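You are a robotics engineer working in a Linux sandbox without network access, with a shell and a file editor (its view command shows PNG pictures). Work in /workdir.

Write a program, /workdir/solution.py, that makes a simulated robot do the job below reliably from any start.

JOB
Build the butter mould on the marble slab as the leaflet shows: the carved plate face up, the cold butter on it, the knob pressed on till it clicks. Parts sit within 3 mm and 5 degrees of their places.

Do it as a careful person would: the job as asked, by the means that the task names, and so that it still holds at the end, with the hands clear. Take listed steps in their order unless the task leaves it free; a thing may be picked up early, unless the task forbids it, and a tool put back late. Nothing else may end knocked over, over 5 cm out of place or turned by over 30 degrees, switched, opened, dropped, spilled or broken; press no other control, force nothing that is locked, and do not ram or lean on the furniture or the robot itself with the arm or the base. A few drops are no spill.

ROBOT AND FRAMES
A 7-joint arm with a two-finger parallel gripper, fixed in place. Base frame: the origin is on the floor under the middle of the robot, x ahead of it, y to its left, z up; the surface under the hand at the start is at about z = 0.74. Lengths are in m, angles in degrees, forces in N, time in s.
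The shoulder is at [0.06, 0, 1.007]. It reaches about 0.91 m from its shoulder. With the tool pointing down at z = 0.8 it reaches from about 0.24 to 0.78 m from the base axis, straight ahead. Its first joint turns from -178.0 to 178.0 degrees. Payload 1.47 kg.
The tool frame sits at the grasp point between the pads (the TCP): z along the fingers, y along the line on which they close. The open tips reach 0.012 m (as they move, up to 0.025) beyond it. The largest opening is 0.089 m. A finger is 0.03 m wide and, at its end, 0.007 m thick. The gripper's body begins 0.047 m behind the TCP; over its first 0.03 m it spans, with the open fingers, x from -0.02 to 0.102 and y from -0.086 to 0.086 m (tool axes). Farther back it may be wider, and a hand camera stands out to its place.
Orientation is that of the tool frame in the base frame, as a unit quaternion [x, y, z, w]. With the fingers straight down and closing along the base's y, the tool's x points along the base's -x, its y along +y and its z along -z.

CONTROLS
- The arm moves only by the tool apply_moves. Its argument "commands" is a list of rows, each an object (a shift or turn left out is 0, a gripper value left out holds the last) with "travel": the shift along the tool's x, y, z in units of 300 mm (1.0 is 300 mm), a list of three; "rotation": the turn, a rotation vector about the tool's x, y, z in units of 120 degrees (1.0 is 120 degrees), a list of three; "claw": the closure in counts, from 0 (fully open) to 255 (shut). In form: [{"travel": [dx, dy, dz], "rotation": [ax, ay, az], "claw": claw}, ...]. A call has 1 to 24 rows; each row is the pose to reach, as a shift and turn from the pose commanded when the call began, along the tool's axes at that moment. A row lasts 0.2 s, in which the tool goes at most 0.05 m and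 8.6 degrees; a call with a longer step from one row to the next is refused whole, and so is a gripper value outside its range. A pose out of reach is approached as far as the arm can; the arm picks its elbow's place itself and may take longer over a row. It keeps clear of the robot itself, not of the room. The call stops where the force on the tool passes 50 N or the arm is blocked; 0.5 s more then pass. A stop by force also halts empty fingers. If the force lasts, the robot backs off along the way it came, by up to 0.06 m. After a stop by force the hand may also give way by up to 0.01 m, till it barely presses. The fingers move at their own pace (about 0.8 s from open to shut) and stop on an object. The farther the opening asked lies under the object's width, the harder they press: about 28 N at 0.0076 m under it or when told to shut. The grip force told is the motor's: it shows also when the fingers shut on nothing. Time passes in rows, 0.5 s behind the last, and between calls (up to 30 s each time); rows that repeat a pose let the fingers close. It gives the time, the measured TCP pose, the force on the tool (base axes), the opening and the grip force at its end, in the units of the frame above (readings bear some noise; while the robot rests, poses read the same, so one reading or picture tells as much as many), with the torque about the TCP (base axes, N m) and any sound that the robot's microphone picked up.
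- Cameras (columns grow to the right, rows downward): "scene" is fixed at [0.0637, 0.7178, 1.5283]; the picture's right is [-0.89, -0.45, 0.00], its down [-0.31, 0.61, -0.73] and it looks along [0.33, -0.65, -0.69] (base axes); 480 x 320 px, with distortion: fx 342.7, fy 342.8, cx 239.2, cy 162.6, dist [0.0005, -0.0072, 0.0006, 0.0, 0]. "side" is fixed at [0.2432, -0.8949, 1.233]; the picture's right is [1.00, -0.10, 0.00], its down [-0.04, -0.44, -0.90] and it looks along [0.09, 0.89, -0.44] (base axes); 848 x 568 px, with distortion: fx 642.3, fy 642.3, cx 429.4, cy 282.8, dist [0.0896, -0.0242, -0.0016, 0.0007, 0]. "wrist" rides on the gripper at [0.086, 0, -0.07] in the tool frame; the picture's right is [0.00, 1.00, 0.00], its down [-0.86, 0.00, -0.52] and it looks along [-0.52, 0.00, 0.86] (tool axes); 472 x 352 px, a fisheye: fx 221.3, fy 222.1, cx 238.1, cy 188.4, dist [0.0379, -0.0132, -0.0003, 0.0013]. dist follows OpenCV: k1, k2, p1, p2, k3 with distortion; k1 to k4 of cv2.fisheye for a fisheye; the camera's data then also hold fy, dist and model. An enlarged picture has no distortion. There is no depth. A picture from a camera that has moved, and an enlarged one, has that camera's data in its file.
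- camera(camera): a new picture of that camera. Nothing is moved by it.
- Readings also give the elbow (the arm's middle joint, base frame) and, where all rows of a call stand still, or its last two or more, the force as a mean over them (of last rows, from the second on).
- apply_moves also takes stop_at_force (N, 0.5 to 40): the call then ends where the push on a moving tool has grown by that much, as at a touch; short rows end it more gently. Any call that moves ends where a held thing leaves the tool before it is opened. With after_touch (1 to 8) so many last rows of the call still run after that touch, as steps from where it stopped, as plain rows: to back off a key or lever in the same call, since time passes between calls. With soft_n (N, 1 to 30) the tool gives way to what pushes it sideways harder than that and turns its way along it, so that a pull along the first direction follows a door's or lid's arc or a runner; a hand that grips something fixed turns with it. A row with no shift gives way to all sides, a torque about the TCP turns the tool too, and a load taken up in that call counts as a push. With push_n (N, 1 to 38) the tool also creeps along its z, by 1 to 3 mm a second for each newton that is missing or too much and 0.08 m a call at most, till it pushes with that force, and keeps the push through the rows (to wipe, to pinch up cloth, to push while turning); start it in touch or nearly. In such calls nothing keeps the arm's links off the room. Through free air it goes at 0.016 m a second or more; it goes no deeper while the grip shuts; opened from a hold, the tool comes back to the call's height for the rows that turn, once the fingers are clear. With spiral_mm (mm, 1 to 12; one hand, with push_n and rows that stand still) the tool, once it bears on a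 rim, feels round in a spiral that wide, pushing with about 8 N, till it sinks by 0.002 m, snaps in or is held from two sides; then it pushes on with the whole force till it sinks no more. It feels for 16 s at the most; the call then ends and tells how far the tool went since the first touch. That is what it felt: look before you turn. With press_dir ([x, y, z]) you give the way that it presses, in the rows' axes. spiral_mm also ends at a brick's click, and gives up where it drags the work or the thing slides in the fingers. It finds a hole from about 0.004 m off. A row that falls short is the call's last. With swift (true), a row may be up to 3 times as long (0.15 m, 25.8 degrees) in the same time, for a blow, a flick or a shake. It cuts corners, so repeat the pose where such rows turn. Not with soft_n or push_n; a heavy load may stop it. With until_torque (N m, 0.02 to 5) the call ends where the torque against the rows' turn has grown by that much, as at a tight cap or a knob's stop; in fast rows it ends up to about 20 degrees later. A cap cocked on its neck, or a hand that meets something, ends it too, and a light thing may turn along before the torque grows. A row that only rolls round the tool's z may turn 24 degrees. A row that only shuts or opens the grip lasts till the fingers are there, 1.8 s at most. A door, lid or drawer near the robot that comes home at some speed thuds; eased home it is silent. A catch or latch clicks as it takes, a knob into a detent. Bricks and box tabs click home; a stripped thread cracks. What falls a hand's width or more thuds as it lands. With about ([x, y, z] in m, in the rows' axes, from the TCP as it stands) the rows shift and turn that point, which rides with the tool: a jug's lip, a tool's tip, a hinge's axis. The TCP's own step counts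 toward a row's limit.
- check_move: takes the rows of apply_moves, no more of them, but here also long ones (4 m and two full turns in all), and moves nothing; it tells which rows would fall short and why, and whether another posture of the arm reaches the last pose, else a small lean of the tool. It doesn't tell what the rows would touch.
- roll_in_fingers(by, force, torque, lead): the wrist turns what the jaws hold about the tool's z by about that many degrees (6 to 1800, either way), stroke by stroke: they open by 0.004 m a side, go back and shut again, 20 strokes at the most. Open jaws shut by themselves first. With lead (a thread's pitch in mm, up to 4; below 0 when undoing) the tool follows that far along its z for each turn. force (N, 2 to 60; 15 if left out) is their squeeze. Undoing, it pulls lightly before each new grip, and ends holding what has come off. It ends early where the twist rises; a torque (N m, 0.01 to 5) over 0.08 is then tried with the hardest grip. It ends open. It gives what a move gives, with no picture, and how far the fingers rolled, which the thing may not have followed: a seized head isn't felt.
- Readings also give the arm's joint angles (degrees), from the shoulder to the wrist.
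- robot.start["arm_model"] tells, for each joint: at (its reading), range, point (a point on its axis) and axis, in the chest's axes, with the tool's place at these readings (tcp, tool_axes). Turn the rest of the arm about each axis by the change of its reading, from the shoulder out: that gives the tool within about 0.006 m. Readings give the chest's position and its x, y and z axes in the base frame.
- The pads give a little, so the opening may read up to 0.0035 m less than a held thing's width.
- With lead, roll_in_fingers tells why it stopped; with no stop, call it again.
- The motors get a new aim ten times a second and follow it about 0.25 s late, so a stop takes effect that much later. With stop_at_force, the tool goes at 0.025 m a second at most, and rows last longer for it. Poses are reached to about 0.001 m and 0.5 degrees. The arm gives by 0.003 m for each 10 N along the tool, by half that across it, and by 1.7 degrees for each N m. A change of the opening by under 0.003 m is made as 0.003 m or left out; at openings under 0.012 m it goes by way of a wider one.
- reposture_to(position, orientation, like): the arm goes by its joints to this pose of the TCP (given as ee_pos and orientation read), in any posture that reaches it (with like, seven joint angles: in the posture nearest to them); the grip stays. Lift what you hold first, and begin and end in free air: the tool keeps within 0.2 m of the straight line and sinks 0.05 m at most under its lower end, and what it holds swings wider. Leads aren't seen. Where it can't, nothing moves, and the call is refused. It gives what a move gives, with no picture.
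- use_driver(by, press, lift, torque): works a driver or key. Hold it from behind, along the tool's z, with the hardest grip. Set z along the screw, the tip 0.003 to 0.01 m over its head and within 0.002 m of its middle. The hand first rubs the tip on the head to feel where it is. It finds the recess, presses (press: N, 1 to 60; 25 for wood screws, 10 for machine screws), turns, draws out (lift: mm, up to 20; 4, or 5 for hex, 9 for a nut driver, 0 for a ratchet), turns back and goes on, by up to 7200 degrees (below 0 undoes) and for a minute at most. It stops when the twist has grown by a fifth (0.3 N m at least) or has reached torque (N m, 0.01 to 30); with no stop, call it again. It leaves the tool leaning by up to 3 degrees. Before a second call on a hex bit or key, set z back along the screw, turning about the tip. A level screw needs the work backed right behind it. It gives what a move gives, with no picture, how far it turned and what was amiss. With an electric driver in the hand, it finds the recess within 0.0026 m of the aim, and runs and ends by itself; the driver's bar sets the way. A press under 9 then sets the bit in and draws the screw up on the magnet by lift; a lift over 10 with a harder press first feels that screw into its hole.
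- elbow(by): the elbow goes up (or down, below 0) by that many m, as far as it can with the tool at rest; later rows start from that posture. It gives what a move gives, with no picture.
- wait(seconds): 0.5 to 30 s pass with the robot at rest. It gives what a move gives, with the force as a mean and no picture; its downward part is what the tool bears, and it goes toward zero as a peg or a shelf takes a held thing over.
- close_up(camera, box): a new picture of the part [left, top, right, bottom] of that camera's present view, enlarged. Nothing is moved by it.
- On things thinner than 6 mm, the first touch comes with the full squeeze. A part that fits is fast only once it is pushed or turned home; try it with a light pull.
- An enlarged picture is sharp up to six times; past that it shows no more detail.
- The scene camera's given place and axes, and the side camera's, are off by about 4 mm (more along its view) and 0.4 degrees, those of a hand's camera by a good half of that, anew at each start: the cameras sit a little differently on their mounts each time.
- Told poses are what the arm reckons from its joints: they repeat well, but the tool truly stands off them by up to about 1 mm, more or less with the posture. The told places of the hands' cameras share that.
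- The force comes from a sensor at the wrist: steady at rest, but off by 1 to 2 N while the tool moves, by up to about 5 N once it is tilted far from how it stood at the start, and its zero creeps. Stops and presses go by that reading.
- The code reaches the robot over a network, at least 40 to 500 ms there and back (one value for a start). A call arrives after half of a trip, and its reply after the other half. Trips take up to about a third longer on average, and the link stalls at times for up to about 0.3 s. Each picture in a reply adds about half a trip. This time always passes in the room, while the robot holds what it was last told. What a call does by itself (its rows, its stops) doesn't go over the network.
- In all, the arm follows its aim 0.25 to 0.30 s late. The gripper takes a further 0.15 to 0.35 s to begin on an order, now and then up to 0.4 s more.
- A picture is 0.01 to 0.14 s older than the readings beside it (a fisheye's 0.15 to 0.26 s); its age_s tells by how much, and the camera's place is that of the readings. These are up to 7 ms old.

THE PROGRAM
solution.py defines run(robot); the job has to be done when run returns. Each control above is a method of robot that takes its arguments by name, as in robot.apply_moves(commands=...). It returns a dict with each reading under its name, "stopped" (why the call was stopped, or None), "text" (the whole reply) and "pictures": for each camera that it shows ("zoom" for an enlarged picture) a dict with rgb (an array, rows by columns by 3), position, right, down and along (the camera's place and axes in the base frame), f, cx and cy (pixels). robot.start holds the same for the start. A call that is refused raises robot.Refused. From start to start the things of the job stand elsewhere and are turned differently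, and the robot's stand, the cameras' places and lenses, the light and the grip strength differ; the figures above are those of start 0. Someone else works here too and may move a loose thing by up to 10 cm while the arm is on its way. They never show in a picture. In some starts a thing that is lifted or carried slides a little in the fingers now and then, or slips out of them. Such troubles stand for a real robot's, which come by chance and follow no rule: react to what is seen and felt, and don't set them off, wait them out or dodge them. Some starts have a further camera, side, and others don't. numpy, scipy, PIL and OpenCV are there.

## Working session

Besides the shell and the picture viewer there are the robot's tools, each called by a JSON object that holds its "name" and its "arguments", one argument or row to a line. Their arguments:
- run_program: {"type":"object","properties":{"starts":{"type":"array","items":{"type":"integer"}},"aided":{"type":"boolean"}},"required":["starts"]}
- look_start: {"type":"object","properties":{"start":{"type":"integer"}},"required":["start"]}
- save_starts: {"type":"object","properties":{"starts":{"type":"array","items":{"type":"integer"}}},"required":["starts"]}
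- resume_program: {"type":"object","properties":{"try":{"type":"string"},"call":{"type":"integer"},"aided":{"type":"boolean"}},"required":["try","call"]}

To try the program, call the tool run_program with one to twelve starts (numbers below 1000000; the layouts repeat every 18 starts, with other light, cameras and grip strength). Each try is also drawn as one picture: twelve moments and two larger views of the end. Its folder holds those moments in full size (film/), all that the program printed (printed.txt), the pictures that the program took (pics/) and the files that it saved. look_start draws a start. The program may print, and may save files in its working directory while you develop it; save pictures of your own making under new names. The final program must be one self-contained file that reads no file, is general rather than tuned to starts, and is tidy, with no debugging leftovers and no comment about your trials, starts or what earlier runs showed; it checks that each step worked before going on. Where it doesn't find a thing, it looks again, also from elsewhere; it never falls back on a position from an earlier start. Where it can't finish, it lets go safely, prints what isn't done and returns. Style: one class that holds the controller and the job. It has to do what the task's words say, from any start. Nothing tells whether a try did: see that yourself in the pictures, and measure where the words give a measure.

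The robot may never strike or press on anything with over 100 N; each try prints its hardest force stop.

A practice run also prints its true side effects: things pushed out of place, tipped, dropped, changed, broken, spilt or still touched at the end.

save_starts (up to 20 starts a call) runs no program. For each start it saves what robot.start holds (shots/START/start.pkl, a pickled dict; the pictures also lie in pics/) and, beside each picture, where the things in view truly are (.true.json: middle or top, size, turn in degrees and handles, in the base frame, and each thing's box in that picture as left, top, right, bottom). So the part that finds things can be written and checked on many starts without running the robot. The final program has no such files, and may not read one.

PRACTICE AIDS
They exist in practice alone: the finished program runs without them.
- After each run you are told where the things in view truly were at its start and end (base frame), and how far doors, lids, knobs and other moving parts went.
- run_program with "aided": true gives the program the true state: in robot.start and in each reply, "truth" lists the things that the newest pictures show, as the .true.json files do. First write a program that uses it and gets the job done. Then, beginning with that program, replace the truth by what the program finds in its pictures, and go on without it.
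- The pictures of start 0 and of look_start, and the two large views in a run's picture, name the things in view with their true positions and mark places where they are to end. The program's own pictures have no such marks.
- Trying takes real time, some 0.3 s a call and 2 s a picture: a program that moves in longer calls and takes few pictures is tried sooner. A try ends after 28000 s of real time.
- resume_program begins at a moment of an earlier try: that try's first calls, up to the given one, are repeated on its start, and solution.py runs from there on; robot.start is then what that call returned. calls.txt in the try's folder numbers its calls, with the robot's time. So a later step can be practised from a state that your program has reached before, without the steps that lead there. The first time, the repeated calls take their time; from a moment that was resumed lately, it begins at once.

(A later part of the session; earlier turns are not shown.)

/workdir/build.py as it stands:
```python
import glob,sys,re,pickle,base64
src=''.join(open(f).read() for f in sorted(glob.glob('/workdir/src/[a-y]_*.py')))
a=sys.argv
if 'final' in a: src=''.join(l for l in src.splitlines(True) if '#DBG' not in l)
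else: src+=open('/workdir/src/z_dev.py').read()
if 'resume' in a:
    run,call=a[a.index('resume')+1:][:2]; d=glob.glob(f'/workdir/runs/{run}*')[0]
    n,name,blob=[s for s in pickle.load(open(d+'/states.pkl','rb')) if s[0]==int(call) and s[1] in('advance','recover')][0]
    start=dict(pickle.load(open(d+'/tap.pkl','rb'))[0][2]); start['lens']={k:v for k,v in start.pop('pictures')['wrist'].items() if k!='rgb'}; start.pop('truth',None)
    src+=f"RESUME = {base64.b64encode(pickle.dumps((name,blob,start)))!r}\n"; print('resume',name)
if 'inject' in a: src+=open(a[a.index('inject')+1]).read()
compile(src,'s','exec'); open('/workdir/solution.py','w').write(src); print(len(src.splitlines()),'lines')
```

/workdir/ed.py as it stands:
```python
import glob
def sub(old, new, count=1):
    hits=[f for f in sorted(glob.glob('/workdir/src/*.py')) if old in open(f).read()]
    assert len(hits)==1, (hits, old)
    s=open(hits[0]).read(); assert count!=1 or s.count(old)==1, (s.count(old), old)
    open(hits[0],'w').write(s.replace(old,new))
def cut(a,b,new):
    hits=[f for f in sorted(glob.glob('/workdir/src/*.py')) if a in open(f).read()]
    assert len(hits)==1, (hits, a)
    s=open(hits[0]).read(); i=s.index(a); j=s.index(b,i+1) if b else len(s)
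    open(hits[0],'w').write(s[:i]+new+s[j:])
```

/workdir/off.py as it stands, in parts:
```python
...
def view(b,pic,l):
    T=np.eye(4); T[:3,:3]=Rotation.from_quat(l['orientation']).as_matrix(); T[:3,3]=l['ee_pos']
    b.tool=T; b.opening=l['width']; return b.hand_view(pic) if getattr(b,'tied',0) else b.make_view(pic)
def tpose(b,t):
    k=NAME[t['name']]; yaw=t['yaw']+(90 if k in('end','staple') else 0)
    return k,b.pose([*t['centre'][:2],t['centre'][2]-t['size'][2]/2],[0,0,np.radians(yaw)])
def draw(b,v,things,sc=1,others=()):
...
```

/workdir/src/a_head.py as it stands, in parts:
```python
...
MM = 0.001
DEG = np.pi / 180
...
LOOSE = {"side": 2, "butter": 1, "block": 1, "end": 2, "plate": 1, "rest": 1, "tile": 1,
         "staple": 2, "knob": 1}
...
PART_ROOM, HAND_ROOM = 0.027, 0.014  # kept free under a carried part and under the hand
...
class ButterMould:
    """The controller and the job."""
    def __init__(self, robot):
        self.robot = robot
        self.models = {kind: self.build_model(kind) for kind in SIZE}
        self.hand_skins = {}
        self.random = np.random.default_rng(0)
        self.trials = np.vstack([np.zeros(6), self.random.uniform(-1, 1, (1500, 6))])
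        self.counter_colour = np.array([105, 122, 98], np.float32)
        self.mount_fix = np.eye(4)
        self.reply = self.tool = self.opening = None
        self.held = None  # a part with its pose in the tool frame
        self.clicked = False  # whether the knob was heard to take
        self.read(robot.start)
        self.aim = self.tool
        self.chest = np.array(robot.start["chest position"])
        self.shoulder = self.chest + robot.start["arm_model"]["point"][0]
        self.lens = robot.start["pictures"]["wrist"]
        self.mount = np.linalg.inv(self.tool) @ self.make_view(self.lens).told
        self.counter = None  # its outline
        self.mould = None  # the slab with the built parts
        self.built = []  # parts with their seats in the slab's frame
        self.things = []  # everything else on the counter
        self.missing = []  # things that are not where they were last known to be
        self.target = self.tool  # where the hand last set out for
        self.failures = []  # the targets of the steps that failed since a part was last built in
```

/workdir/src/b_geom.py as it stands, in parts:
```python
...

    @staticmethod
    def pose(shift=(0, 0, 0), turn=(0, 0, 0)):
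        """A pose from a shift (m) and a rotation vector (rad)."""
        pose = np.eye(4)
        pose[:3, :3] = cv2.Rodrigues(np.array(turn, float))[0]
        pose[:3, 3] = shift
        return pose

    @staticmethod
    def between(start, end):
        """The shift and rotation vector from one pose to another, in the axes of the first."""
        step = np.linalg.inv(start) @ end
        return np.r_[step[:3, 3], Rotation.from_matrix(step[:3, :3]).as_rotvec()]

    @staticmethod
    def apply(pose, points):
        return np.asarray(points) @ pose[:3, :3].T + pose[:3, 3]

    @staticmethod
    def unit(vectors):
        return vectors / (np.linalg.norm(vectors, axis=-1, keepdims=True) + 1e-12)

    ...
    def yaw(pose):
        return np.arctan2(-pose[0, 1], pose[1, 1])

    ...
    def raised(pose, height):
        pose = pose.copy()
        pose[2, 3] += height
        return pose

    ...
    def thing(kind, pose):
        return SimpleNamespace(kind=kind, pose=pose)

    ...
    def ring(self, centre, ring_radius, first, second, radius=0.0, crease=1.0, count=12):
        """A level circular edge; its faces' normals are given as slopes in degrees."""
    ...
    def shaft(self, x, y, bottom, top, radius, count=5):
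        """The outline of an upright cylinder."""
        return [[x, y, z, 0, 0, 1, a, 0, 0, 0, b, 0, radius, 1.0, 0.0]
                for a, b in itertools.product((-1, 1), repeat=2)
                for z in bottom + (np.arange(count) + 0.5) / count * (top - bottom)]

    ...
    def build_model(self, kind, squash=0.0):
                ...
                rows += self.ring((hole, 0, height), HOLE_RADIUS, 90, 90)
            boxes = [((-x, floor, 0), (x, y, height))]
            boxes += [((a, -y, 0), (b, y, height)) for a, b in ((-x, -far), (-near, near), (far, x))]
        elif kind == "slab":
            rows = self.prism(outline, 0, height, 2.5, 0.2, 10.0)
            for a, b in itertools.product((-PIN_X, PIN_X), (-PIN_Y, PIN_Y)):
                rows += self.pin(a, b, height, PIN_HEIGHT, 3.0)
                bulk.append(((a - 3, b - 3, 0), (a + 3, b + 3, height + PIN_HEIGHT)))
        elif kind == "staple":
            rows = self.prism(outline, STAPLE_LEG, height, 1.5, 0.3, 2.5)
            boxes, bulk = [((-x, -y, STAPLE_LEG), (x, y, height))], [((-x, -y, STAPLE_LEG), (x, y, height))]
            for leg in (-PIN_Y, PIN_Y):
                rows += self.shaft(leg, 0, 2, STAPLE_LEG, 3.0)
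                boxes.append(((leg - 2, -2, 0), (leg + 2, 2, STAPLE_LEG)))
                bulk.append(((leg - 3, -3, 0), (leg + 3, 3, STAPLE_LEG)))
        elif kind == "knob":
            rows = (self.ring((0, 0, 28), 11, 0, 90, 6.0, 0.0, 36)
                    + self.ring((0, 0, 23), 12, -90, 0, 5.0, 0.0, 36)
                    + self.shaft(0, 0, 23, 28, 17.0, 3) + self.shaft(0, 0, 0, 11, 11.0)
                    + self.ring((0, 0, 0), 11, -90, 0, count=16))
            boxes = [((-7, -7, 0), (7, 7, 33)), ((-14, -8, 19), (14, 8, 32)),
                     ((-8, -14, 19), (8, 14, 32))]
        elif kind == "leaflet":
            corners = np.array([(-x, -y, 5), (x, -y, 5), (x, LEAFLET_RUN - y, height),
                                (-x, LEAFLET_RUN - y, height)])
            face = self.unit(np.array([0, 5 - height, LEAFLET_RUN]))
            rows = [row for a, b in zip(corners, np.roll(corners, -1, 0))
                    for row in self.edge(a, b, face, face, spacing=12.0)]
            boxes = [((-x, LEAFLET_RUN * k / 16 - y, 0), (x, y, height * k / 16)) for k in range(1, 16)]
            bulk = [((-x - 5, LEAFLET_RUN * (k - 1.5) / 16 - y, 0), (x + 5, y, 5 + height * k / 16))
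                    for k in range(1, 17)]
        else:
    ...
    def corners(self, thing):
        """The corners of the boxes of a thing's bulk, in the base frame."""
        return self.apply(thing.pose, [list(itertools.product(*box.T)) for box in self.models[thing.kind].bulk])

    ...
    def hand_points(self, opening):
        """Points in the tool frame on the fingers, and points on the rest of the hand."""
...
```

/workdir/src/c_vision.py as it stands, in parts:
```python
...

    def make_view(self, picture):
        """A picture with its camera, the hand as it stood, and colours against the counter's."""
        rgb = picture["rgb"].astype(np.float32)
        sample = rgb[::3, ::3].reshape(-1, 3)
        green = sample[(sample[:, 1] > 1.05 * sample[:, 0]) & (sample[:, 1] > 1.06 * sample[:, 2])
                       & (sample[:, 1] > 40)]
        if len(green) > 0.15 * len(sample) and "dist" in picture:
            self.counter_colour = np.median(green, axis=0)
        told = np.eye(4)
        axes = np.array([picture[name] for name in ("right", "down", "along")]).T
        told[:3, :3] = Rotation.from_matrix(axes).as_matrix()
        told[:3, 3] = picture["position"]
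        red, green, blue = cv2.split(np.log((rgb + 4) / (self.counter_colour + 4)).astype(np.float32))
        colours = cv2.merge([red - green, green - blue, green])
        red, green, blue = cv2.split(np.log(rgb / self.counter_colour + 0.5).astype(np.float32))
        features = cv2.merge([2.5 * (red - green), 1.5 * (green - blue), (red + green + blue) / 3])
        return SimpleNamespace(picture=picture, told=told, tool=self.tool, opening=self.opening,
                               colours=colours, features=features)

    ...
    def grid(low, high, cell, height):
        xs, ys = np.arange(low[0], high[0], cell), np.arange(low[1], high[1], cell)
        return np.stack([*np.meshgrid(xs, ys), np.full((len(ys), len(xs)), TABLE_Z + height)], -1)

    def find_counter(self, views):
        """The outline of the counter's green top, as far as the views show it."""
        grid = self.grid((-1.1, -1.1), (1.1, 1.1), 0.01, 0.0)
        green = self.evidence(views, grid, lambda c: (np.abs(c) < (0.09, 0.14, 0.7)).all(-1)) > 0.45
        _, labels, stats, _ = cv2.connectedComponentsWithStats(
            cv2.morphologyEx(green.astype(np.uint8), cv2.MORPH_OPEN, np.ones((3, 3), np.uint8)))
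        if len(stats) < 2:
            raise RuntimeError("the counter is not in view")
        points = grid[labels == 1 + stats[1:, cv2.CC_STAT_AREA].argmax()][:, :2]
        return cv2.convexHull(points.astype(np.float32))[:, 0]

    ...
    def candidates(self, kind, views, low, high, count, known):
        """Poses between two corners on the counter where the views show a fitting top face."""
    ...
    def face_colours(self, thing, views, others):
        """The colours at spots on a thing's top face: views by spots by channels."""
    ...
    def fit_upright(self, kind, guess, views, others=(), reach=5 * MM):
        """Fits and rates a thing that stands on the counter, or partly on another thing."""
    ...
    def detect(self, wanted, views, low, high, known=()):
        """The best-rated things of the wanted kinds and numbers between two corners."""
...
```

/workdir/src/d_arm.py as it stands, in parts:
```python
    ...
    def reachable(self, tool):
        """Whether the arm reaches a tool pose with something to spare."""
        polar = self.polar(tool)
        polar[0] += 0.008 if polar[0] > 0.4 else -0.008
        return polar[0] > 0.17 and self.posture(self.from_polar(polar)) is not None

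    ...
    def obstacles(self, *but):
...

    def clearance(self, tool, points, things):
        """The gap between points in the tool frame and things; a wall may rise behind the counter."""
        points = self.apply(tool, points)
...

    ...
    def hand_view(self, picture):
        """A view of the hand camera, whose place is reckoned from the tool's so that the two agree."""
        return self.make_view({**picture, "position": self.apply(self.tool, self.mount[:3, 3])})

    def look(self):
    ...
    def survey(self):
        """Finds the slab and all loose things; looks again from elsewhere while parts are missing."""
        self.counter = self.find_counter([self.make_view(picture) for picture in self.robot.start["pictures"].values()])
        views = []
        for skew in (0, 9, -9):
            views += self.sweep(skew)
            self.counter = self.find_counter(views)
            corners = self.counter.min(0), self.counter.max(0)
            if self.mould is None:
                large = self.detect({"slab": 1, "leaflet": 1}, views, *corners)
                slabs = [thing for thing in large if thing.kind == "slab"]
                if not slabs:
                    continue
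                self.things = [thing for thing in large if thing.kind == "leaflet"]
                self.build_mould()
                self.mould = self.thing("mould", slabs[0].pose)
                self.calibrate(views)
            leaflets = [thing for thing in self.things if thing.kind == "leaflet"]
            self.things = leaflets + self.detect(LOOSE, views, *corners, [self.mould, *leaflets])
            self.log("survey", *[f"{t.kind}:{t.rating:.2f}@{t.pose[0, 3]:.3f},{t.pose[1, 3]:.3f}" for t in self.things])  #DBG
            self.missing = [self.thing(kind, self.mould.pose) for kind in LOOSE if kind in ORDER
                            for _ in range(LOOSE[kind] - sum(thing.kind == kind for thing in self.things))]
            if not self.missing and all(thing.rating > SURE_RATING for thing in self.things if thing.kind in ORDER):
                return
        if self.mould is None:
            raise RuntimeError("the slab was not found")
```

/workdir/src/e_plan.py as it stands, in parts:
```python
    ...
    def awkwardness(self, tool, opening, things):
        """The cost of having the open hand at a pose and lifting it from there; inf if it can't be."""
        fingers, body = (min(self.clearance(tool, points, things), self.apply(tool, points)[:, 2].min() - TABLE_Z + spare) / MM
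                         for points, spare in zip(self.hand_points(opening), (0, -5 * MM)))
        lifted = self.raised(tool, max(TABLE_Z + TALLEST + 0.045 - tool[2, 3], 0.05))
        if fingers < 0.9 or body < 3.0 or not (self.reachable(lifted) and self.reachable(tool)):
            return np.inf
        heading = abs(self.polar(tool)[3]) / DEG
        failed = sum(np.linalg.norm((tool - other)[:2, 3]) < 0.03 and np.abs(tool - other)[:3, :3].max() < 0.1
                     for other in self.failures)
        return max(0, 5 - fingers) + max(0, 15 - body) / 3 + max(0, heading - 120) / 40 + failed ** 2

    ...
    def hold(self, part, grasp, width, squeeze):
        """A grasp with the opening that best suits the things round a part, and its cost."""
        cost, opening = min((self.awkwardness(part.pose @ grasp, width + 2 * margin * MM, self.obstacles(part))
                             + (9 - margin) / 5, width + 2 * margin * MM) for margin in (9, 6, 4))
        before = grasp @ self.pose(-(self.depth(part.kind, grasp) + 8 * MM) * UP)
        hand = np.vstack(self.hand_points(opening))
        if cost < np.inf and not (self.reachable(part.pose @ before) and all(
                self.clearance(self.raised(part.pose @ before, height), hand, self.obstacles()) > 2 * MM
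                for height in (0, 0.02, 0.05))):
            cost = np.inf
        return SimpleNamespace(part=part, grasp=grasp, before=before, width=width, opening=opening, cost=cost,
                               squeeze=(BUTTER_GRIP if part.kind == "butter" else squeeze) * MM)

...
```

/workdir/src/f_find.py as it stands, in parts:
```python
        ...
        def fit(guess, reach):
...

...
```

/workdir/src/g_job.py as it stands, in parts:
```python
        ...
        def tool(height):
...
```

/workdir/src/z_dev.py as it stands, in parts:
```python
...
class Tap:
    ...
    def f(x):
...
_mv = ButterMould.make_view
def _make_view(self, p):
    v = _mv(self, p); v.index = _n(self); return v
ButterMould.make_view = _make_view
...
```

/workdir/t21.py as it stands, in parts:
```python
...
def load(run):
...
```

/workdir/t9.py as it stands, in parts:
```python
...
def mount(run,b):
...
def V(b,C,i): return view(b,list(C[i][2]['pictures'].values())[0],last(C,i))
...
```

```bash
cd /workdir && cat > e12.py <<'EOF'
from ed import *
sub('''        self.counter_colour = np.array([105, 122, 98], np.float32)
''','')
sub('''        self.mount = np.linalg.inv(self.tool) @ self.make_view(self.lens).told
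''','''        self.counter_colour = self.greenest(self.lens)  # as the hand camera sees it
        self.mount = np.linalg.inv(self.tool) @ self.make_view(self.lens, self.counter_colour).told
''')
cut('''    def make_view(self, picture):''','''        told = np.eye(4)''','''    @staticmethod
    def swatches(picture):
        """Colours from all over a picture, but for the darkest."""
        colours = picture["rgb"][::3, ::3].reshape(-1, 3).astype(np.float32)
        return colours[colours[:, 1] >= min(40, np.median(colours[:, 1]))]

    @staticmethod
    def tints(colours):
        """Log red/green and log green/blue."""
        return -np.diff(np.log(colours + 4))

    def greenest(self, picture):
        """The colour of the counter in a picture of the whole workplace, whatever the camera's cast."""
        colours = self.swatches(picture)
        greenness = self.tints(colours) @ (-1, 0.7)
        return np.median(colours[greenness > np.percentile(greenness, 90) - 0.06], axis=0)

    def make_view(self, picture, counter_colour):
        """A picture with its camera, the hand as it stood, and colours against the counter's."""
        rgb = picture["rgb"].astype(np.float32)
''')
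sub('np.log((rgb + 4) / (self.counter_colour + 4))','np.log((rgb + 4) / (counter_colour + 4))')
sub('np.log(rgb / self.counter_colour + 0.5)','np.log(rgb / counter_colour + 0.5)')
sub('''        return self.make_view({**picture, "position": self.apply(self.tool, self.mount[:3, 3])})
''','''        colours = self.swatches(picture)
        green = (np.abs(self.tints(colours) - self.tints(self.counter_colour)) < 0.08).all(1)
        if green.mean() > 0.15 and "dist" in picture:
            self.counter_colour = np.median(colours[green], axis=0)
        return self.make_view({**picture, "position": self.apply(self.tool, self.mount[:3, 3])}, self.counter_colour)
''')
sub('''        self.counter = self.find_counter([self.make_view(picture) for picture in self.robot.start["pictures"].values()])
''','''        self.counter = self.find_counter([self.make_view(picture, self.greenest(picture))
                                          for picture in self.robot.start["pictures"].values()])
''')
sub('''def _make_view(self, p):
    v = _mv(self, p); v.index''','''def _make_view(self, p, c):
    v = _mv(self, p, c); v.index''')
# tall parts
sub('''        hand = np.vstack(self.hand_points(opening))
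        if cost < np.inf and not (self.reachable(part.pose @ before) and all(
                self.clearance(self.raised(part.pose @ before, height), hand, self.obstacles()) > 2 * MM
                for height in (0, 0.02, 0.05))):
            cost = np.inf
''','''        hand, tool = np.vstack(self.hand_points(opening)), part.pose @ before
        over = self.raised(tool, max(0, self.corners(part)[..., 2].max() + HAND_ROOM + 0.02 - tool[2, 3]))
        if cost < np.inf and not (self.reachable(tool) and self.reachable(over) and all(
                self.clearance(self.raised(tool, height), hand, self.obstacles()) > 2 * MM for height in (0, 0.02, 0.05))):
            cost = np.inf
''')
sub('np.linalg.norm((tool - other)[:2, 3]) < 0.03 and','np.linalg.norm((tool - other)[:2, 3]) < 0.06 and')
# knob
cut('''            rows = (self.ring((0, 0, 28), 11, 0, 90, 6.0, 0.0, 36)''','''        elif kind == "leaflet":
            corners''','''            rows = (self.ring((0, 0, 28.5), 11.5, 0, 90, 5.5, 0.0, 36)
                    + self.ring((0, 0, 22.5), 12.5, -90, 0, 4.5, 0.0, 36)
                    + self.shaft(0, 0, 22.5, 28.5, 17.0, 3) + self.shaft(0, 0, 0, 11, 11.0)
                    + self.ring((0, 0, 0), 11, -90, 0, count=16))
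            rim = [(17.5 * np.cos(angle * DEG), 17.5 * np.sin(angle * DEG)) for angle in range(15, 90, 15)]
            boxes = [((-7, -7, 0), (7, 7, 33))] + [((-a, -b, 20.5), (a, b, 31)) for a, b in rim]
''')
EOF
cp -r src src_e11 && python3 e12.py && python3 build.py && sed -i 's/else b.make_view(pic)/else b.make_view(pic,(b.hand_view(pic),b.counter_colour)[1])/' off.py && cat t9.py && cat > t53.py <<'EOF'
from t21 import *
import sys
np.set_printoptions(precision=2,suppress=True,linewidth=190)
# counter from the start pictures, for all saved starts and runs
import os
rows=[]
def test(name,start):
    b=ButterMould(SimpleNamespace(start=start,Refused=KeyError))
    try:
        c=b.find_counter([b.make_view(p,b.greenest(p)) for p in start['pictures'].values()])
        rows.append((name,cv2.contourArea(c),*c.min(0),*c.max(0),*b.tints(b.counter_colour),b.counter_colour[1],len(start['pictures'])))
    except RuntimeError as e: print(name,e)
for d in sorted(glob.glob('shots/*/start.pkl')): test(int(d.split('/')[1]),pickle.load(open(d,'rb')))
for d in sorted(glob.glob('runs/03[0235]*/tap.pkl')):
    C=pickle.load(open(d,'rb')); st=dict(C[0][2])
    if 'scene' not in st['pictures']: continue
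    st['pictures']={k:{**p,'rgb':cv2.imdecode(p['rgb'],1)} for k,p in st['pictures'].items()}
    test(int(d.split('start')[1].split('/')[0]),st)
R=np.array(rows); R=R[np.lexsort((R[:,0],R[:,0]%18))]
for r in R: print(int(r[0])%18,r)
EOF
OMP_NUM_THREADS=1 python3 t53.py
```

```text
1918 lines
from off import *
import tap,sys,re
def last(C,i):
    while 'ee_pos' not in C[i][2]: i-=1
    return C[i][2]
def mount(run,b):
    m=re.search(r'calibrated \d+ \[(.*?)\]',open(glob.glob(f'/workdir/runs/{run}*/log.txt')[0]).read())
    v=np.array(m.group(1).split(),float)*np.repeat([MM,DEG],3); b.mount_fix=b.pose(v[:3],v[3:])
def V(b,C,i): return view(b,list(C[i][2]['pictures'].values())[0],last(C,i))
if __name__=='__main__':
    ims=[]
    for run,groups in (('015_start56',[(60,),(62,),(68,69),(71,72),(79,80)]),('015_start57',[(70,),(72,),(79,80),(82,83),(94,95)])):
        C=tap.load(run); b=ButterMould(SimpleNamespace(start=C[0][2])); mount(run,b); V(b,C,next(i for i in range(1,20) if C[i][0]=="camera"))
        for g in groups:
            vs=[V(b,C,i) for i in g]; t=[t for t in C[g[0]][2]['truth'] if 'cold' in t['name']][0]; k,P=tpose(b,t); line=f"{run} {g} {t['tilt']} w={b.opening:.4f}"
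            for size in ((99,47,42),(99,46,42),(99,45,42),(98,46,42)):
                SIZE['butter']=size; b.models['butter']=b.build_model('butter')
                f=b.fit('butter',P,vs,(5,5,5,5,5,5),(),6*MM); f=b.fit('butter',f.pose,vs,(5,5,5,5,5,5),(),2*MM)
                c=b.apply(f.pose,(0,0,.021))-t['centre']; line+=f" | {f.support:.2f} {(b.tool[:3,:3].T@c*1000).round(1)}"
                if size==(99,47,42) and run.endswith('56'): ims.append((g,draw(b,vs[-1],[f])))
            print(line)
    tap.sheet(ims,cols=3,size=(500,560))
0 [  0.     1.06   0.21  -0.64   0.93   0.85  -0.11   0.21 109.     3.  ]
0 [ 72.     1.04   0.19  -0.66   0.93   0.87  -0.15   0.21 126.     3.  ]
0 [ 90.     1.06   0.2   -0.65   0.93   0.85  -0.15   0.23 113.     3.  ]
0 [1008.      1.06    0.21   -0.65    0.92    0.85   -0.13    0.22  123.      3.  ]
1 [  1.     1.02  -0.35  -0.24   1.09   1.09  -0.13   0.24 125.     3.  ]
1 [ 73.     1.04  -0.34  -0.2    1.09   1.09  -0.18   0.2  119.     3.  ]
1 [91.    1.02 -0.25 -0.23  1.09  1.09 -0.14  0.23 90.    3.  ]
1 [1009.      1.05   -0.42   -0.22    1.09    1.09   -0.16    0.15  103.      3.  ]
2 [  2.     1.02   0.31  -0.85   1.02   0.63  -0.12   0.26 110.     3.  ]
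2 [ 74.     1.06   0.3   -0.84   1.02   0.65  -0.14   0.22 119.     3.  ]
2 [ 92.     1.07   0.29  -0.86   1.03   0.65  -0.13   0.25 160.     3.  ]
2 [1010.      1.09    0.29   -0.86    1.04    0.64   -0.13    0.19  126.      3.  ]
3 [  3.     0.99   0.2   -0.75   0.92   0.75  -0.15   0.2  143.     3.  ]
3 [ 75.     1.05   0.2   -0.74   0.92   0.75  -0.13   0.22 114.     3.  ]
3 [ 93.     1.05   0.21  -0.75   0.92   0.77  -0.11   0.25 121.     3.  ]
3 [1011.      1.07    0.2    -0.74    0.93    0.77   -0.16    0.16   95.      3.  ]
4 [  4.     0.98   0.22  -0.69   0.96   0.75  -0.16   0.19 108.     3.  ]
4 [ 76.     1.09   0.25  -0.73   0.97   0.82  -0.15   0.22 127.     3.  ]
4 [ 94.     1.05   0.26  -0.69   0.97   0.82  -0.11   0.22 131.     3.  ]
4 [1012.      1.06    0.26   -0.7     0.98    0.81   -0.12    0.22   91.      3.  ]
5 [  5.     1.03   0.31  -0.79   1.04   0.64  -0.11   0.21 111.     3.  ]
5 [ 59.     1.13   0.3   -0.82   1.05   0.72  -0.13   0.23 108.     3.  ]
5 [ 77.     1.08   0.31  -0.79   1.04   0.73  -0.14   0.22 108.     3.  ]
5 [ 95.     1.     0.3   -0.81   1.01   0.68  -0.19   0.19 112.     3.  ]
5 [1013.      1.02    0.31   -0.8     1.02    0.68   -0.15    0.23  119.      3.  ]
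6 [  6.     1.06   0.25  -0.8    0.98   0.7   -0.12   0.21 133.     3.  ]
6 [ 78.     0.96   0.24  -0.75   0.97   0.72  -0.21   0.1  148.     3.  ]
6 [ 96.     1.08   0.26  -0.8    0.98   0.72  -0.15   0.15 129.     3.  ]
6 [1014.      1.08    0.26   -0.83    0.98    0.7    -0.13    0.24  139.      3.  ]
7 [  7.     1.07   0.2   -0.64   0.92   0.87  -0.2    0.16 111.     3.  ]
7 [ 61.     1.03   0.21  -0.65   0.92   0.84  -0.14   0.25 105.     3.  ]
7 [ 79.     1.02   0.2   -0.64   0.92   0.81  -0.18   0.12 118.     3.  ]
7 [ 97.     1.06   0.21  -0.66   0.94   0.87  -0.14   0.21 117.     3.  ]
7 [1015.      1.04    0.19   -0.65    0.93    0.87   -0.15    0.21  102.      3.  ]
8 [  8.     1.07   0.25  -0.74   0.98   0.77  -0.23   0.13 119.     3.  ]
8 [ 62.     1.03   0.25  -0.74   0.98   0.76  -0.1    0.26 120.     3.  ]
8 [ 80.     1.08   0.24  -0.75   0.98   0.77  -0.07   0.26 122.     3.  ]
8 [ 98.     1.06   0.26  -0.75   0.98   0.75  -0.14   0.22 122.     3.  ]
8 [1016.      1.04    0.25   -0.73    0.97    0.75   -0.18    0.16  123.      3.  ]
9 [  9.     0.64   0.25  -0.67   0.97   0.4   -0.05   0.28 112.     3.  ]
9 [63.    1.1   0.24 -0.68  0.97  0.87 -0.08  0.28 90.    3.  ]
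9 [ 81.     1.02   0.23  -0.64   0.97   0.86  -0.12   0.28 110.     3.  ]
9 [ 99.     1.08   0.26  -0.69   0.98   0.84  -0.11   0.3  113.     3.  ]
9 [1017.      1.06    0.24   -0.65    0.96    0.86   -0.16    0.19  124.      3.  ]
10 [ 10.     1.09   0.29  -0.8    1.02   0.73  -0.1    0.25 123.     3.  ]
10 [ 64.     1.08   0.31  -0.8    1.04   0.7   -0.19   0.2  106.     3.  ]
10 [ 82.     1.08   0.31  -0.8    1.03   0.72  -0.12   0.27 101.     3.  ]
10 [100.     1.1    0.3   -0.83   1.04   0.7   -0.11   0.23 125.     3.  ]
10 [1000.      1.1     0.28   -0.82    1.02    0.72   -0.14    0.21  113.      3.  ]
10 [1018.      1.06    0.31   -0.81    1.02    0.7    -0.12    0.21  109.      3.  ]
11 [ 11.     1.05   0.26  -0.79   0.98   0.71  -0.18   0.2  133.     3.  ]
11 [ 65.     1.07   0.24  -0.81   0.97   0.71  -0.1    0.25 128.     3.  ]
11 [83.    1.07  0.25 -0.78  0.97  0.74 -0.14  0.23 94.    3.  ]
11 [101.     1.05   0.25  -0.79   0.98   0.68  -0.2    0.2  120.     3.  ]
11 [1001.      1.1     0.25   -0.8     0.99    0.72   -0.15    0.18  118.      3.  ]
11 [1019.      1.13    0.26   -0.81    1.      0.74   -0.1     0.26  100.      3.  ]
12 [ 12.     0.98   0.21  -0.65   0.93   0.83  -0.16   0.2  102.     3.  ]
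12 [66.    1.07  0.21 -0.67  0.93  0.84 -0.11  0.28 94.    3.  ]
12 [ 84.     1.02   0.2   -0.67   0.92   0.83  -0.16   0.17 115.     3.  ]
12 [102.     1.05   0.2   -0.65   0.93   0.82  -0.18   0.2  107.     3.  ]
12 [1002.      1.05    0.2    -0.64    0.93    0.84   -0.13    0.24  103.      3.  ]
13 [ 13.     1.09   0.36  -0.76   1.09   0.76  -0.11   0.25 112.     3.  ]
13 [ 67.     0.97   0.36  -0.73   1.08   0.76  -0.13   0.2  123.     3.  ]
13 [ 85.     1.04   0.36  -0.75   1.07   0.73  -0.18   0.23 100.     3.  ]
13 [103.     1.05   0.37  -0.74   1.08   0.75   0.09   0.32 119.     3.  ]
13 [1003.      1.04    0.36   -0.74    1.07    0.74   -0.14    0.22  137.      3.  ]
14 [ 14.     1.01   0.19  -0.76   0.91   0.73  -0.13   0.18 104.     3.  ]
14 [ 68.     0.57   0.2   -0.75   0.92   0.17  -0.1    0.25 106.     3.  ]
14 [ 86.     1.05   0.21  -0.75   0.93   0.74  -0.15   0.24 128.     3.  ]
14 [104.     1.09   0.19  -0.78   0.93   0.75  -0.12   0.23 108.     3.  ]
14 [1004.      1.02    0.2    -0.74    0.92    0.76   -0.12    0.22  119.      3.  ]
15 [ 15.     1.04   0.26  -0.74   0.97   0.75  -0.17   0.16 118.     3.  ]
15 [ 69.     1.05   0.24  -0.75   0.97   0.76  -0.19   0.21 108.     3.  ]
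15 [ 87.     1.01   0.27  -0.76   0.97   0.74  -0.12   0.25 108.     3.  ]
15 [105.     1.13   0.24  -0.77   0.99   0.78  -0.13   0.23 125.     3.  ]
15 [1005.      1.05    0.22   -0.72    0.96    0.75   -0.11    0.25  130.      3.  ]
16 [ 16.     1.07   0.27  -0.65   0.99   0.86  -0.15   0.17 140.     3.  ]
16 [ 70.     1.02   0.26  -0.64   0.97   0.83  -0.15   0.22 104.     3.  ]
16 [ 88.     1.02   0.25  -0.63   0.97   0.83  -0.13   0.25 109.     3.  ]
16 [106.     1.07   0.25  -0.67   0.98   0.82  -0.12   0.23 124.     3.  ]
16 [1006.      0.99    0.24   -0.66    0.98    0.84   -0.12    0.25  105.      3.  ]
17 [ 17.     1.05   0.25  -0.75   0.97   0.74  -0.18   0.14 141.     3.  ]
17 [ 71.     1.06   0.25  -0.74   0.98   0.76  -0.14   0.15 122.     3.  ]
17 [ 89.     1.04   0.26  -0.74   0.96   0.76  -0.18   0.1  120.     3.  ]
17 [107.     1.02   0.25  -0.74   0.97   0.75  -0.1    0.27 117.     3.  ]
17 [1007.      1.05    0.24   -0.75    0.99    0.74   -0.14    0.19  130.      3.  ]
```

```bash
cd /workdir && cat > e13.py <<'EOF'
from ed import *
sub('''        points = grid[labels == 1 + stats[1:, cv2.CC_STAT_AREA].argmax()][:, :2]
''','''        areas = stats[1:, cv2.CC_STAT_AREA]
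        points = grid[np.isin(labels, 1 + np.flatnonzero(areas > 0.2 * areas.max()))][:, :2]
''')
EOF
python3 e13.py; OMP_NUM_THREADS=1 python3 t53.py | awk '{gsub(/[\[\]]/," "); if ($3<0.97 || $3>1.12) print}'; cat > t54.py <<'EOF'
from t21 import *
import sys,time
np.set_printoptions(precision=2,suppress=True,linewidth=190)
for run in sys.argv[1:]:
    C=tap.load(run); b=ButterMould(SimpleNamespace(start=C[0][2],Refused=KeyError)); b.tied=1
    idx=[i for i,c in enumerate(C) if c[0]=='camera'][:12]
    views=[]
    for i in idx: views.append(V(b,C,i)); print(i,b.counter_colour,end=' ')
    print()
    b.counter=b.find_counter(views); lo,hi=b.counter.min(0),b.counter.max(0); F=b.detect({'slab':1,'leaflet':1},views,lo,hi)
    sl=[f for f in F if f.kind=='slab'][0]
    for _ in range(2): sl.pose=b.fit('slab',b.pose([*sl.pose[:2,3],.74],[0,0,b.yaw(sl.pose)]),views,(10,10,.3,.1,.1,3),fit_mount=True).pose
    F+=b.detect(LOOSE,views,lo,hi,F)
    print(run,lo,hi,[(f.kind,round(float(f.rating),2)) for f in F])
    cv2.imwrite('v/a.png',np.hstack([draw(b,views[j],F,2) for j in (2,4)]))
EOF
OMP_NUM_THREADS=1 python3 t54.py 035_start96 035_start103
```

```text
5   59.     1.13   0.3   -0.82   1.05   0.72  -0.13   0.23 108.     3.   
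6   78.     0.96   0.24  -0.75   0.97   0.72  -0.21   0.1  148.     3.   
11  1019.      1.13    0.26   -0.81    1.      0.74   -0.1     0.26  100.      3.   
15  105.     1.13   0.24  -0.77   0.99   0.78  -0.13   0.23 125.     3.   
3 [123. 142. 123.] 5 [122. 141. 122.] 7 [128. 148. 129.] 9 [114. 133. 115.] 11 [116. 136. 116.] 13 [113. 132. 113.] 16 [119. 139. 120.] 18 [121. 142. 123.] 20 [109. 128. 110.] 22 [123. 143. 125.] 24 [119. 138. 119.] 26 [119. 138. 120.] 
035_start96 [ 0.26 -0.79] [0.97 0.69] [('leaflet', 0.86), ('slab', 0.79), ('end', 0.89), ('end', 0.87), ('rest', 0.87), ('butter', 0.87), ('side', 0.86), ('block', 0.86), ('staple', 0.85), ('staple', 0.84), ('side', 0.84), ('plate', 0.83), ('knob', 0.83), ('tile', 0.8)]
3 [141. 129.  93.] 5 [131. 119.  86.] 7 [135. 124.  89.] 9 [140. 127.  92.] 11 [145. 131.  95.] 13 [145. 132.  95.] 16 [137. 125.  90.] 18 [140. 127.  92.] 20 [137. 125.  90.] 22 [143. 131.  95.] 24 [147. 134.  97.] 26 [157. 144. 104.] 
035_start103 [ 0.36 -0.74] [1.07 0.74] [('slab', 0.88), ('leaflet', 0.85), ('tile', 0.89), ('side', 0.88), ('side', 0.88), ('rest', 0.87), ('end', 0.85), ('staple', 0.85), ('knob', 0.84), ('staple', 0.84), ('plate', 0.84), ('end', 0.83), ('block', 0.81), ('butter', 0.71)]
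```

```bash
cd /workdir && cat > t55.py <<'EOF'
from t21 import *
import sys,time,copy
np.set_printoptions(precision=2,suppress=True,linewidth=190)
run=sys.argv[1]
C0=tap.load(run)
idx=[i for i,c in enumerate(C0) if c[0]=='camera'][:12]
for gain in ((1.25,1,.8),(.8,1,1.25),(1.1,.9,1.1),(.9,1.1,.9),(1.35,1.35,1.35),(.55,.55,.55)):
    C=list(C0)
    for i in [0]+idx:
        n,kw,r=C0[i]; r=dict(r); r['pictures']={k:{**p,'rgb':np.clip(p['rgb']*np.array(gain),0,255).astype(np.uint8)} for k,p in r['pictures'].items()}; C[i]=(n,kw,r)
    b=ButterMould(SimpleNamespace(start=C[0][2],Refused=KeyError)); b.tied=1
    c=b.find_counter([b.make_view(p,b.greenest(p)) for p in C[0][2]['pictures'].values()]); a0=cv2.contourArea(c)
    views=[V(b,C,i) for i in idx]
    b.counter=b.find_counter(views); lo,hi=b.counter.min(0),b.counter.max(0); F=b.detect({'slab':1,'leaflet':1},views,lo,hi)
    sl=[f for f in F if f.kind=='slab']
    if not sl: print(gain,'no slab'); continue
    sl=sl[0]
    for _ in range(2): sl.pose=b.fit('slab',b.pose([*sl.pose[:2,3],.74],[0,0,b.yaw(sl.pose)]),views,(10,10,.3,.1,.1,3),fit_mount=True).pose
    F+=b.detect(LOOSE,views,lo,hi,F)
    print(run,gain,round(a0,2),b.counter_colour,len(F),' '.join(f'{f.kind}:{f.rating:.2f}' for f in F),flush=True)
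EOF
(OMP_NUM_THREADS=1 python3 t55.py 035_start96 > o1.txt &) ; OMP_NUM_THREADS=1 python3 t55.py 035_start99 > o2.txt; sleep 5; cat o1.txt o2.txt
```

```text
035_start96 (1.25, 1, 0.8) 1.08 [148. 138.  96.] 14 leaflet:0.86 slab:0.80 end:0.88 rest:0.87 end:0.87 side:0.86 block:0.85 staple:0.85 knob:0.84 plate:0.83 side:0.83 staple:0.82 tile:0.80 butter:0.71
035_start96 (0.8, 1, 1.25) 1.08 [ 95. 138. 150.] 14 leaflet:0.86 slab:0.79 end:0.89 rest:0.87 end:0.87 butter:0.87 side:0.86 block:0.85 staple:0.85 staple:0.84 side:0.83 knob:0.83 plate:0.83 tile:0.80
035_start96 (1.1, 0.9, 1.1) 1.08 [130. 124. 132.] 14 leaflet:0.86 slab:0.79 end:0.89 rest:0.87 end:0.87 side:0.86 block:0.86 staple:0.85 butter:0.85 staple:0.84 side:0.84 knob:0.83 plate:0.83 tile:0.80
035_start96 (0.9, 1.1, 0.9) 1.08 [107. 151. 108.] 14 leaflet:0.86 slab:0.79 end:0.88 end:0.87 rest:0.87 butter:0.87 side:0.86 block:0.86 staple:0.85 staple:0.84 knob:0.84 side:0.83 plate:0.83 tile:0.79
035_start96 (1.35, 1.35, 1.35) 1.08 [160. 186. 162.] 14 leaflet:0.85 slab:0.79 rest:0.87 side:0.86 staple:0.86 end:0.85 knob:0.84 plate:0.83 block:0.80 staple:0.75 side:0.70 tile:0.54 end:0.36 butter:0.34
035_start99 (1.25, 1, 0.8) 1.08 [171. 153.  92.] 13 leaflet:0.77 slab:0.64 rest:0.89 staple:0.87 end:0.87 block:0.85 knob:0.85 side:0.85 staple:0.83 plate:0.81 tile:0.76 side:0.74 butter:0.41
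035_start99 (0.8, 1, 1.25) 1.08 [109. 152. 145.] 14 leaflet:0.77 slab:0.63 end:0.91 butter:0.90 rest:0.89 tile:0.86 staple:0.86 end:0.86 staple:0.86 knob:0.86 block:0.86 side:0.84 plate:0.82 side:0.74
035_start99 (1.1, 0.9, 1.1) 1.08 [150. 136. 127.] 14 leaflet:0.77 slab:0.64 end:0.91 butter:0.90 rest:0.89 end:0.87 staple:0.87 tile:0.86 block:0.86 knob:0.85 staple:0.84 side:0.84 plate:0.82 side:0.74
035_start99 (0.9, 1.1, 0.9) 1.08 [123. 167. 104.] 13 leaflet:0.77 slab:0.63 butter:0.90 rest:0.89 staple:0.87 tile:0.86 end:0.86 block:0.86 knob:0.85 staple:0.84 side:0.84 plate:0.82 side:0.74
035_start99 (1.35, 1.35, 1.35) 1.08 [184. 205. 156.] 12 leaflet:0.65 slab:0.64 rest:0.89 staple:0.87 end:0.86 block:0.86 knob:0.86 side:0.85 staple:0.85 plate:0.82 tile:0.77 side:0.76
035_start99 (0.55, 0.55, 0.55) 1.08 [75. 84. 63.] 13 leaflet:0.77 slab:0.63 butter:0.90 rest:0.90 staple:0.87 end:0.86 tile:0.86 staple:0.86 block:0.86 knob:0.86 side:0.84 plate:0.81 side:0.74
```

```bash
cd /workdir && cat o1.txt | tail -1; grep -h survey runs/035_start99/log.txt; cat > e14.py <<'EOF'
from ed import *
cut('''    @staticmethod
    def likeness(colours, kind):''','''        if kind == "staple":
            return np.maximum(near''','''    def likeness(self, colours, kind):
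        """How well colours suit a thing's top face, from 0 to 1. Brass may glare, butter may cover the tile."""
        def near(colour, tolerance):
            white = np.log((255 + 4) / (self.counter_colour + 4))
            red, green, blue = np.minimum(np.add((colour[0], 0, -colour[1]), colour[2]), white)
            return np.exp(-0.5 * (((colours - (red - green, green - blue, green)) / tolerance) ** 2).sum(-1))

''')
EOF
python3 e14.py; cat > t56.py <<'EOF'
from t21 import *
import sys,time,copy
np.set_printoptions(precision=2,suppress=True,linewidth=190)
run='035_start99'
C0=tap.load(run)
idx=[i for i,c in enumerate(C0) if c[0]=='camera'][:12]
for gain in ((.55,.55,.55),):
    C=list(C0)
    for i in [0]+idx:
        n,kw,r=C0[i]; r=dict(r); r['pictures']={k:{**p,'rgb':np.clip(p['rgb']*np.array(gain),0,255).astype(np.uint8)} for k,p in r['pictures'].items()}; C[i]=(n,kw,r)
    b=ButterMould(SimpleNamespace(start=C[0][2],Refused=KeyError)); b.tied=1
    views=[V(b,C,i) for i in idx]
    b.counter=b.find_counter(views); lo,hi=b.counter.min(0),b.counter.max(0); F=b.detect({'slab':1,'leaflet':1},views,lo,hi)
    sl=[f for f in F if f.kind=='slab'][0]
    for _ in range(2): sl.pose=b.fit('slab',b.pose([*sl.pose[:2,3],.74],[0,0,b.yaw(sl.pose)]),views,(10,10,.3,.1,.1,3),fit_mount=True).pose
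    F+=b.detect(LOOSE,views,lo,hi,F)
    for f in b.all_fits:
        if f.kind in('end','side'): print(f.kind,b.mmdeg(f.pose),f.support,f.rating)
    print([(t['name'],t['centre'],t['yaw']) for t in C[0][2]['truth'] if 'end' in t['name'] or 'side' in t['name']])
    cv2.imwrite('v/a.png',np.vstack([np.hstack([draw(b,views[j],F,1.5) for j in js]) for js in ((1,2),(3,4))]))
EOF
OMP_NUM_THREADS=1 python3 t56.py
```

```text
035_start96 (0.55, 0.55, 0.55) 1.08 [65. 75. 66.] 14 leaflet:0.86 slab:0.80 end:0.88 rest:0.88 end:0.87 butter:0.87 side:0.86 block:0.86 staple:0.85 staple:0.84 side:0.84 knob:0.83 plate:0.83 tile:0.79
  36 survey leaflet:0.77@0.821,0.114 butter:0.91@0.316,-0.284 rest:0.88@0.509,-0.259 staple:0.87@0.698,-0.275 end:0.87@0.567,0.427 staple:0.86@0.430,-0.380 tile:0.85@0.387,-0.299 block:0.85@0.536,0.186 knob:0.84@0.402,-0.174 side:0.84@0.479,0.464 plate:0.82@0.603,-0.065 side:0.75@0.657,0.366
  63 survey leaflet:0.77@0.821,0.114 butter:0.91@0.316,-0.284 end:0.89@0.513,0.295 rest:0.89@0.509,-0.259 staple:0.89@0.699,-0.275 end:0.88@0.567,0.427 block:0.87@0.536,0.186 staple:0.86@0.430,-0.380 tile:0.85@0.387,-0.299 knob:0.84@0.402,-0.173 plate:0.84@0.603,-0.066 side:0.81@0.479,0.465 side:0.74@0.657,0.367
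side [479.85 465.75 739.62   0.05   0.06  77.39] 0.8432137695722408 0.8432137695722408
side [658.3  367.62 739.89   0.13   0.11  89.46] 0.7440954587776044 0.7440954587776044
side [632.48 369.37 739.38  -0.03   0.01  91.42] 0.3345668238957101 0.3345668238957101
side [589.44 432.95 739.54   0.01   0.01  15.55] 0.3671452819110076 0.3671452819110076
end [567.84 428.39 740.33   0.03   0.01  22.21] 0.8630673319814691 0.8630673319814691
end [661.46 428.99 739.97  -0.     0.02  89.35] 0.6711081002089675 0.6711081002089675
end [ 264.65 -232.38  740.16   -0.03    0.02   84.95] 0.2579048832898397 0.2579048832898397
end [ 301.19 -627.19  739.87   -0.01    0.      0.85] 0.22569499005707505 0.22569499005707505
[('grooved side', [0.48, 0.465, 0.773], 77.0), ('end board', [0.568, 0.427, 0.773], -68.0), ('grooved side', [0.658, 0.367, 0.773], 89.0), ('end board', [0.514, 0.295, 0.773], -86.0)]
```

```bash
cd /workdir && cat >> t56.py <<'EOF'
    t=[t for t in C[0][2]['truth'] if 'end' in t['name']][1]; k,P=tpose(b,t); th=b.thing(k,P)
    col=b.face_colours(th,views,[]); print(np.nanmean(col,axis=1)); print(np.nanmean(b.likeness(col,'end'),axis=1))
    f=b.fit_upright('end',P,views); print(f.support,f.rating)
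    print([b.mmdeg(p) for p in b.candidates('end',views,lo,hi,8,[f for f in F if f.kind in('slab','leaflet','side','butter','block')])])
EOF
OMP_NUM_THREADS=1 python3 t56.py | tail -22
```

```text
side [479.85 465.75 739.62   0.05   0.06  77.39] 0.8432137695722408 0.8432137695722408
side [658.3  367.62 739.89   0.13   0.11  89.46] 0.7440954587776044 0.7440954587776044
side [632.48 369.37 739.38  -0.03   0.01  91.42] 0.3345668238957101 0.3345668238957101
side [589.44 432.95 739.54   0.01   0.01  15.55] 0.3671452819110076 0.3671452819110076
end [567.84 428.39 740.33   0.03   0.01  22.21] 0.8630673319814691 0.8630673319814691
end [661.46 428.99 739.97  -0.     0.02  89.35] 0.6711081002089675 0.6711081002089675
end [ 264.65 -232.38  740.16   -0.03    0.02   84.95] 0.2579048832898397 0.2579048832898397
end [ 301.19 -627.19  739.87   -0.01    0.      0.85] 0.22569499005707505 0.22569499005707505
[('grooved side', [0.48, 0.465, 0.773], 77.0), ('end board', [0.568, 0.427, 0.773], -68.0), ('grooved side', [0.658, 0.367, 0.773], 89.0), ('end board', [0.514, 0.295, 0.773], -86.0)]
[[0.27 0.09 0.22]
 [0.27 0.08 0.27]
 [0.26 0.11 0.24]
 [0.26 0.13 0.18]]
[0.45 0.4  0.43 0.49]
0.9128282337996796 0.9128282337996796
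[array([566.  , 427.99, 740.  ,   0.  ,   0.  ,  24.  ]), array([644.  , 427.99, 740.  ,   0.  ,   0.  ,  90.  ]), array([ 272.  , -234.01,  740.  ,    0.  ,    0.  ,   90.  ]), array([ 300., -632.,  740.,    0.,    0.,    0.]), array([630.  , 419.99, 740.  ,   0.  ,   0.  , 138.  ]), array([624.  , 397.99, 740.  ,   0.  ,   0.  ,  30.  ]), array([642.  , 311.99, 740.  ,   0.  ,   0.  ,  90.  ]), array([ 274., -340.,  740.,    0.,    0.,   90.])]
```

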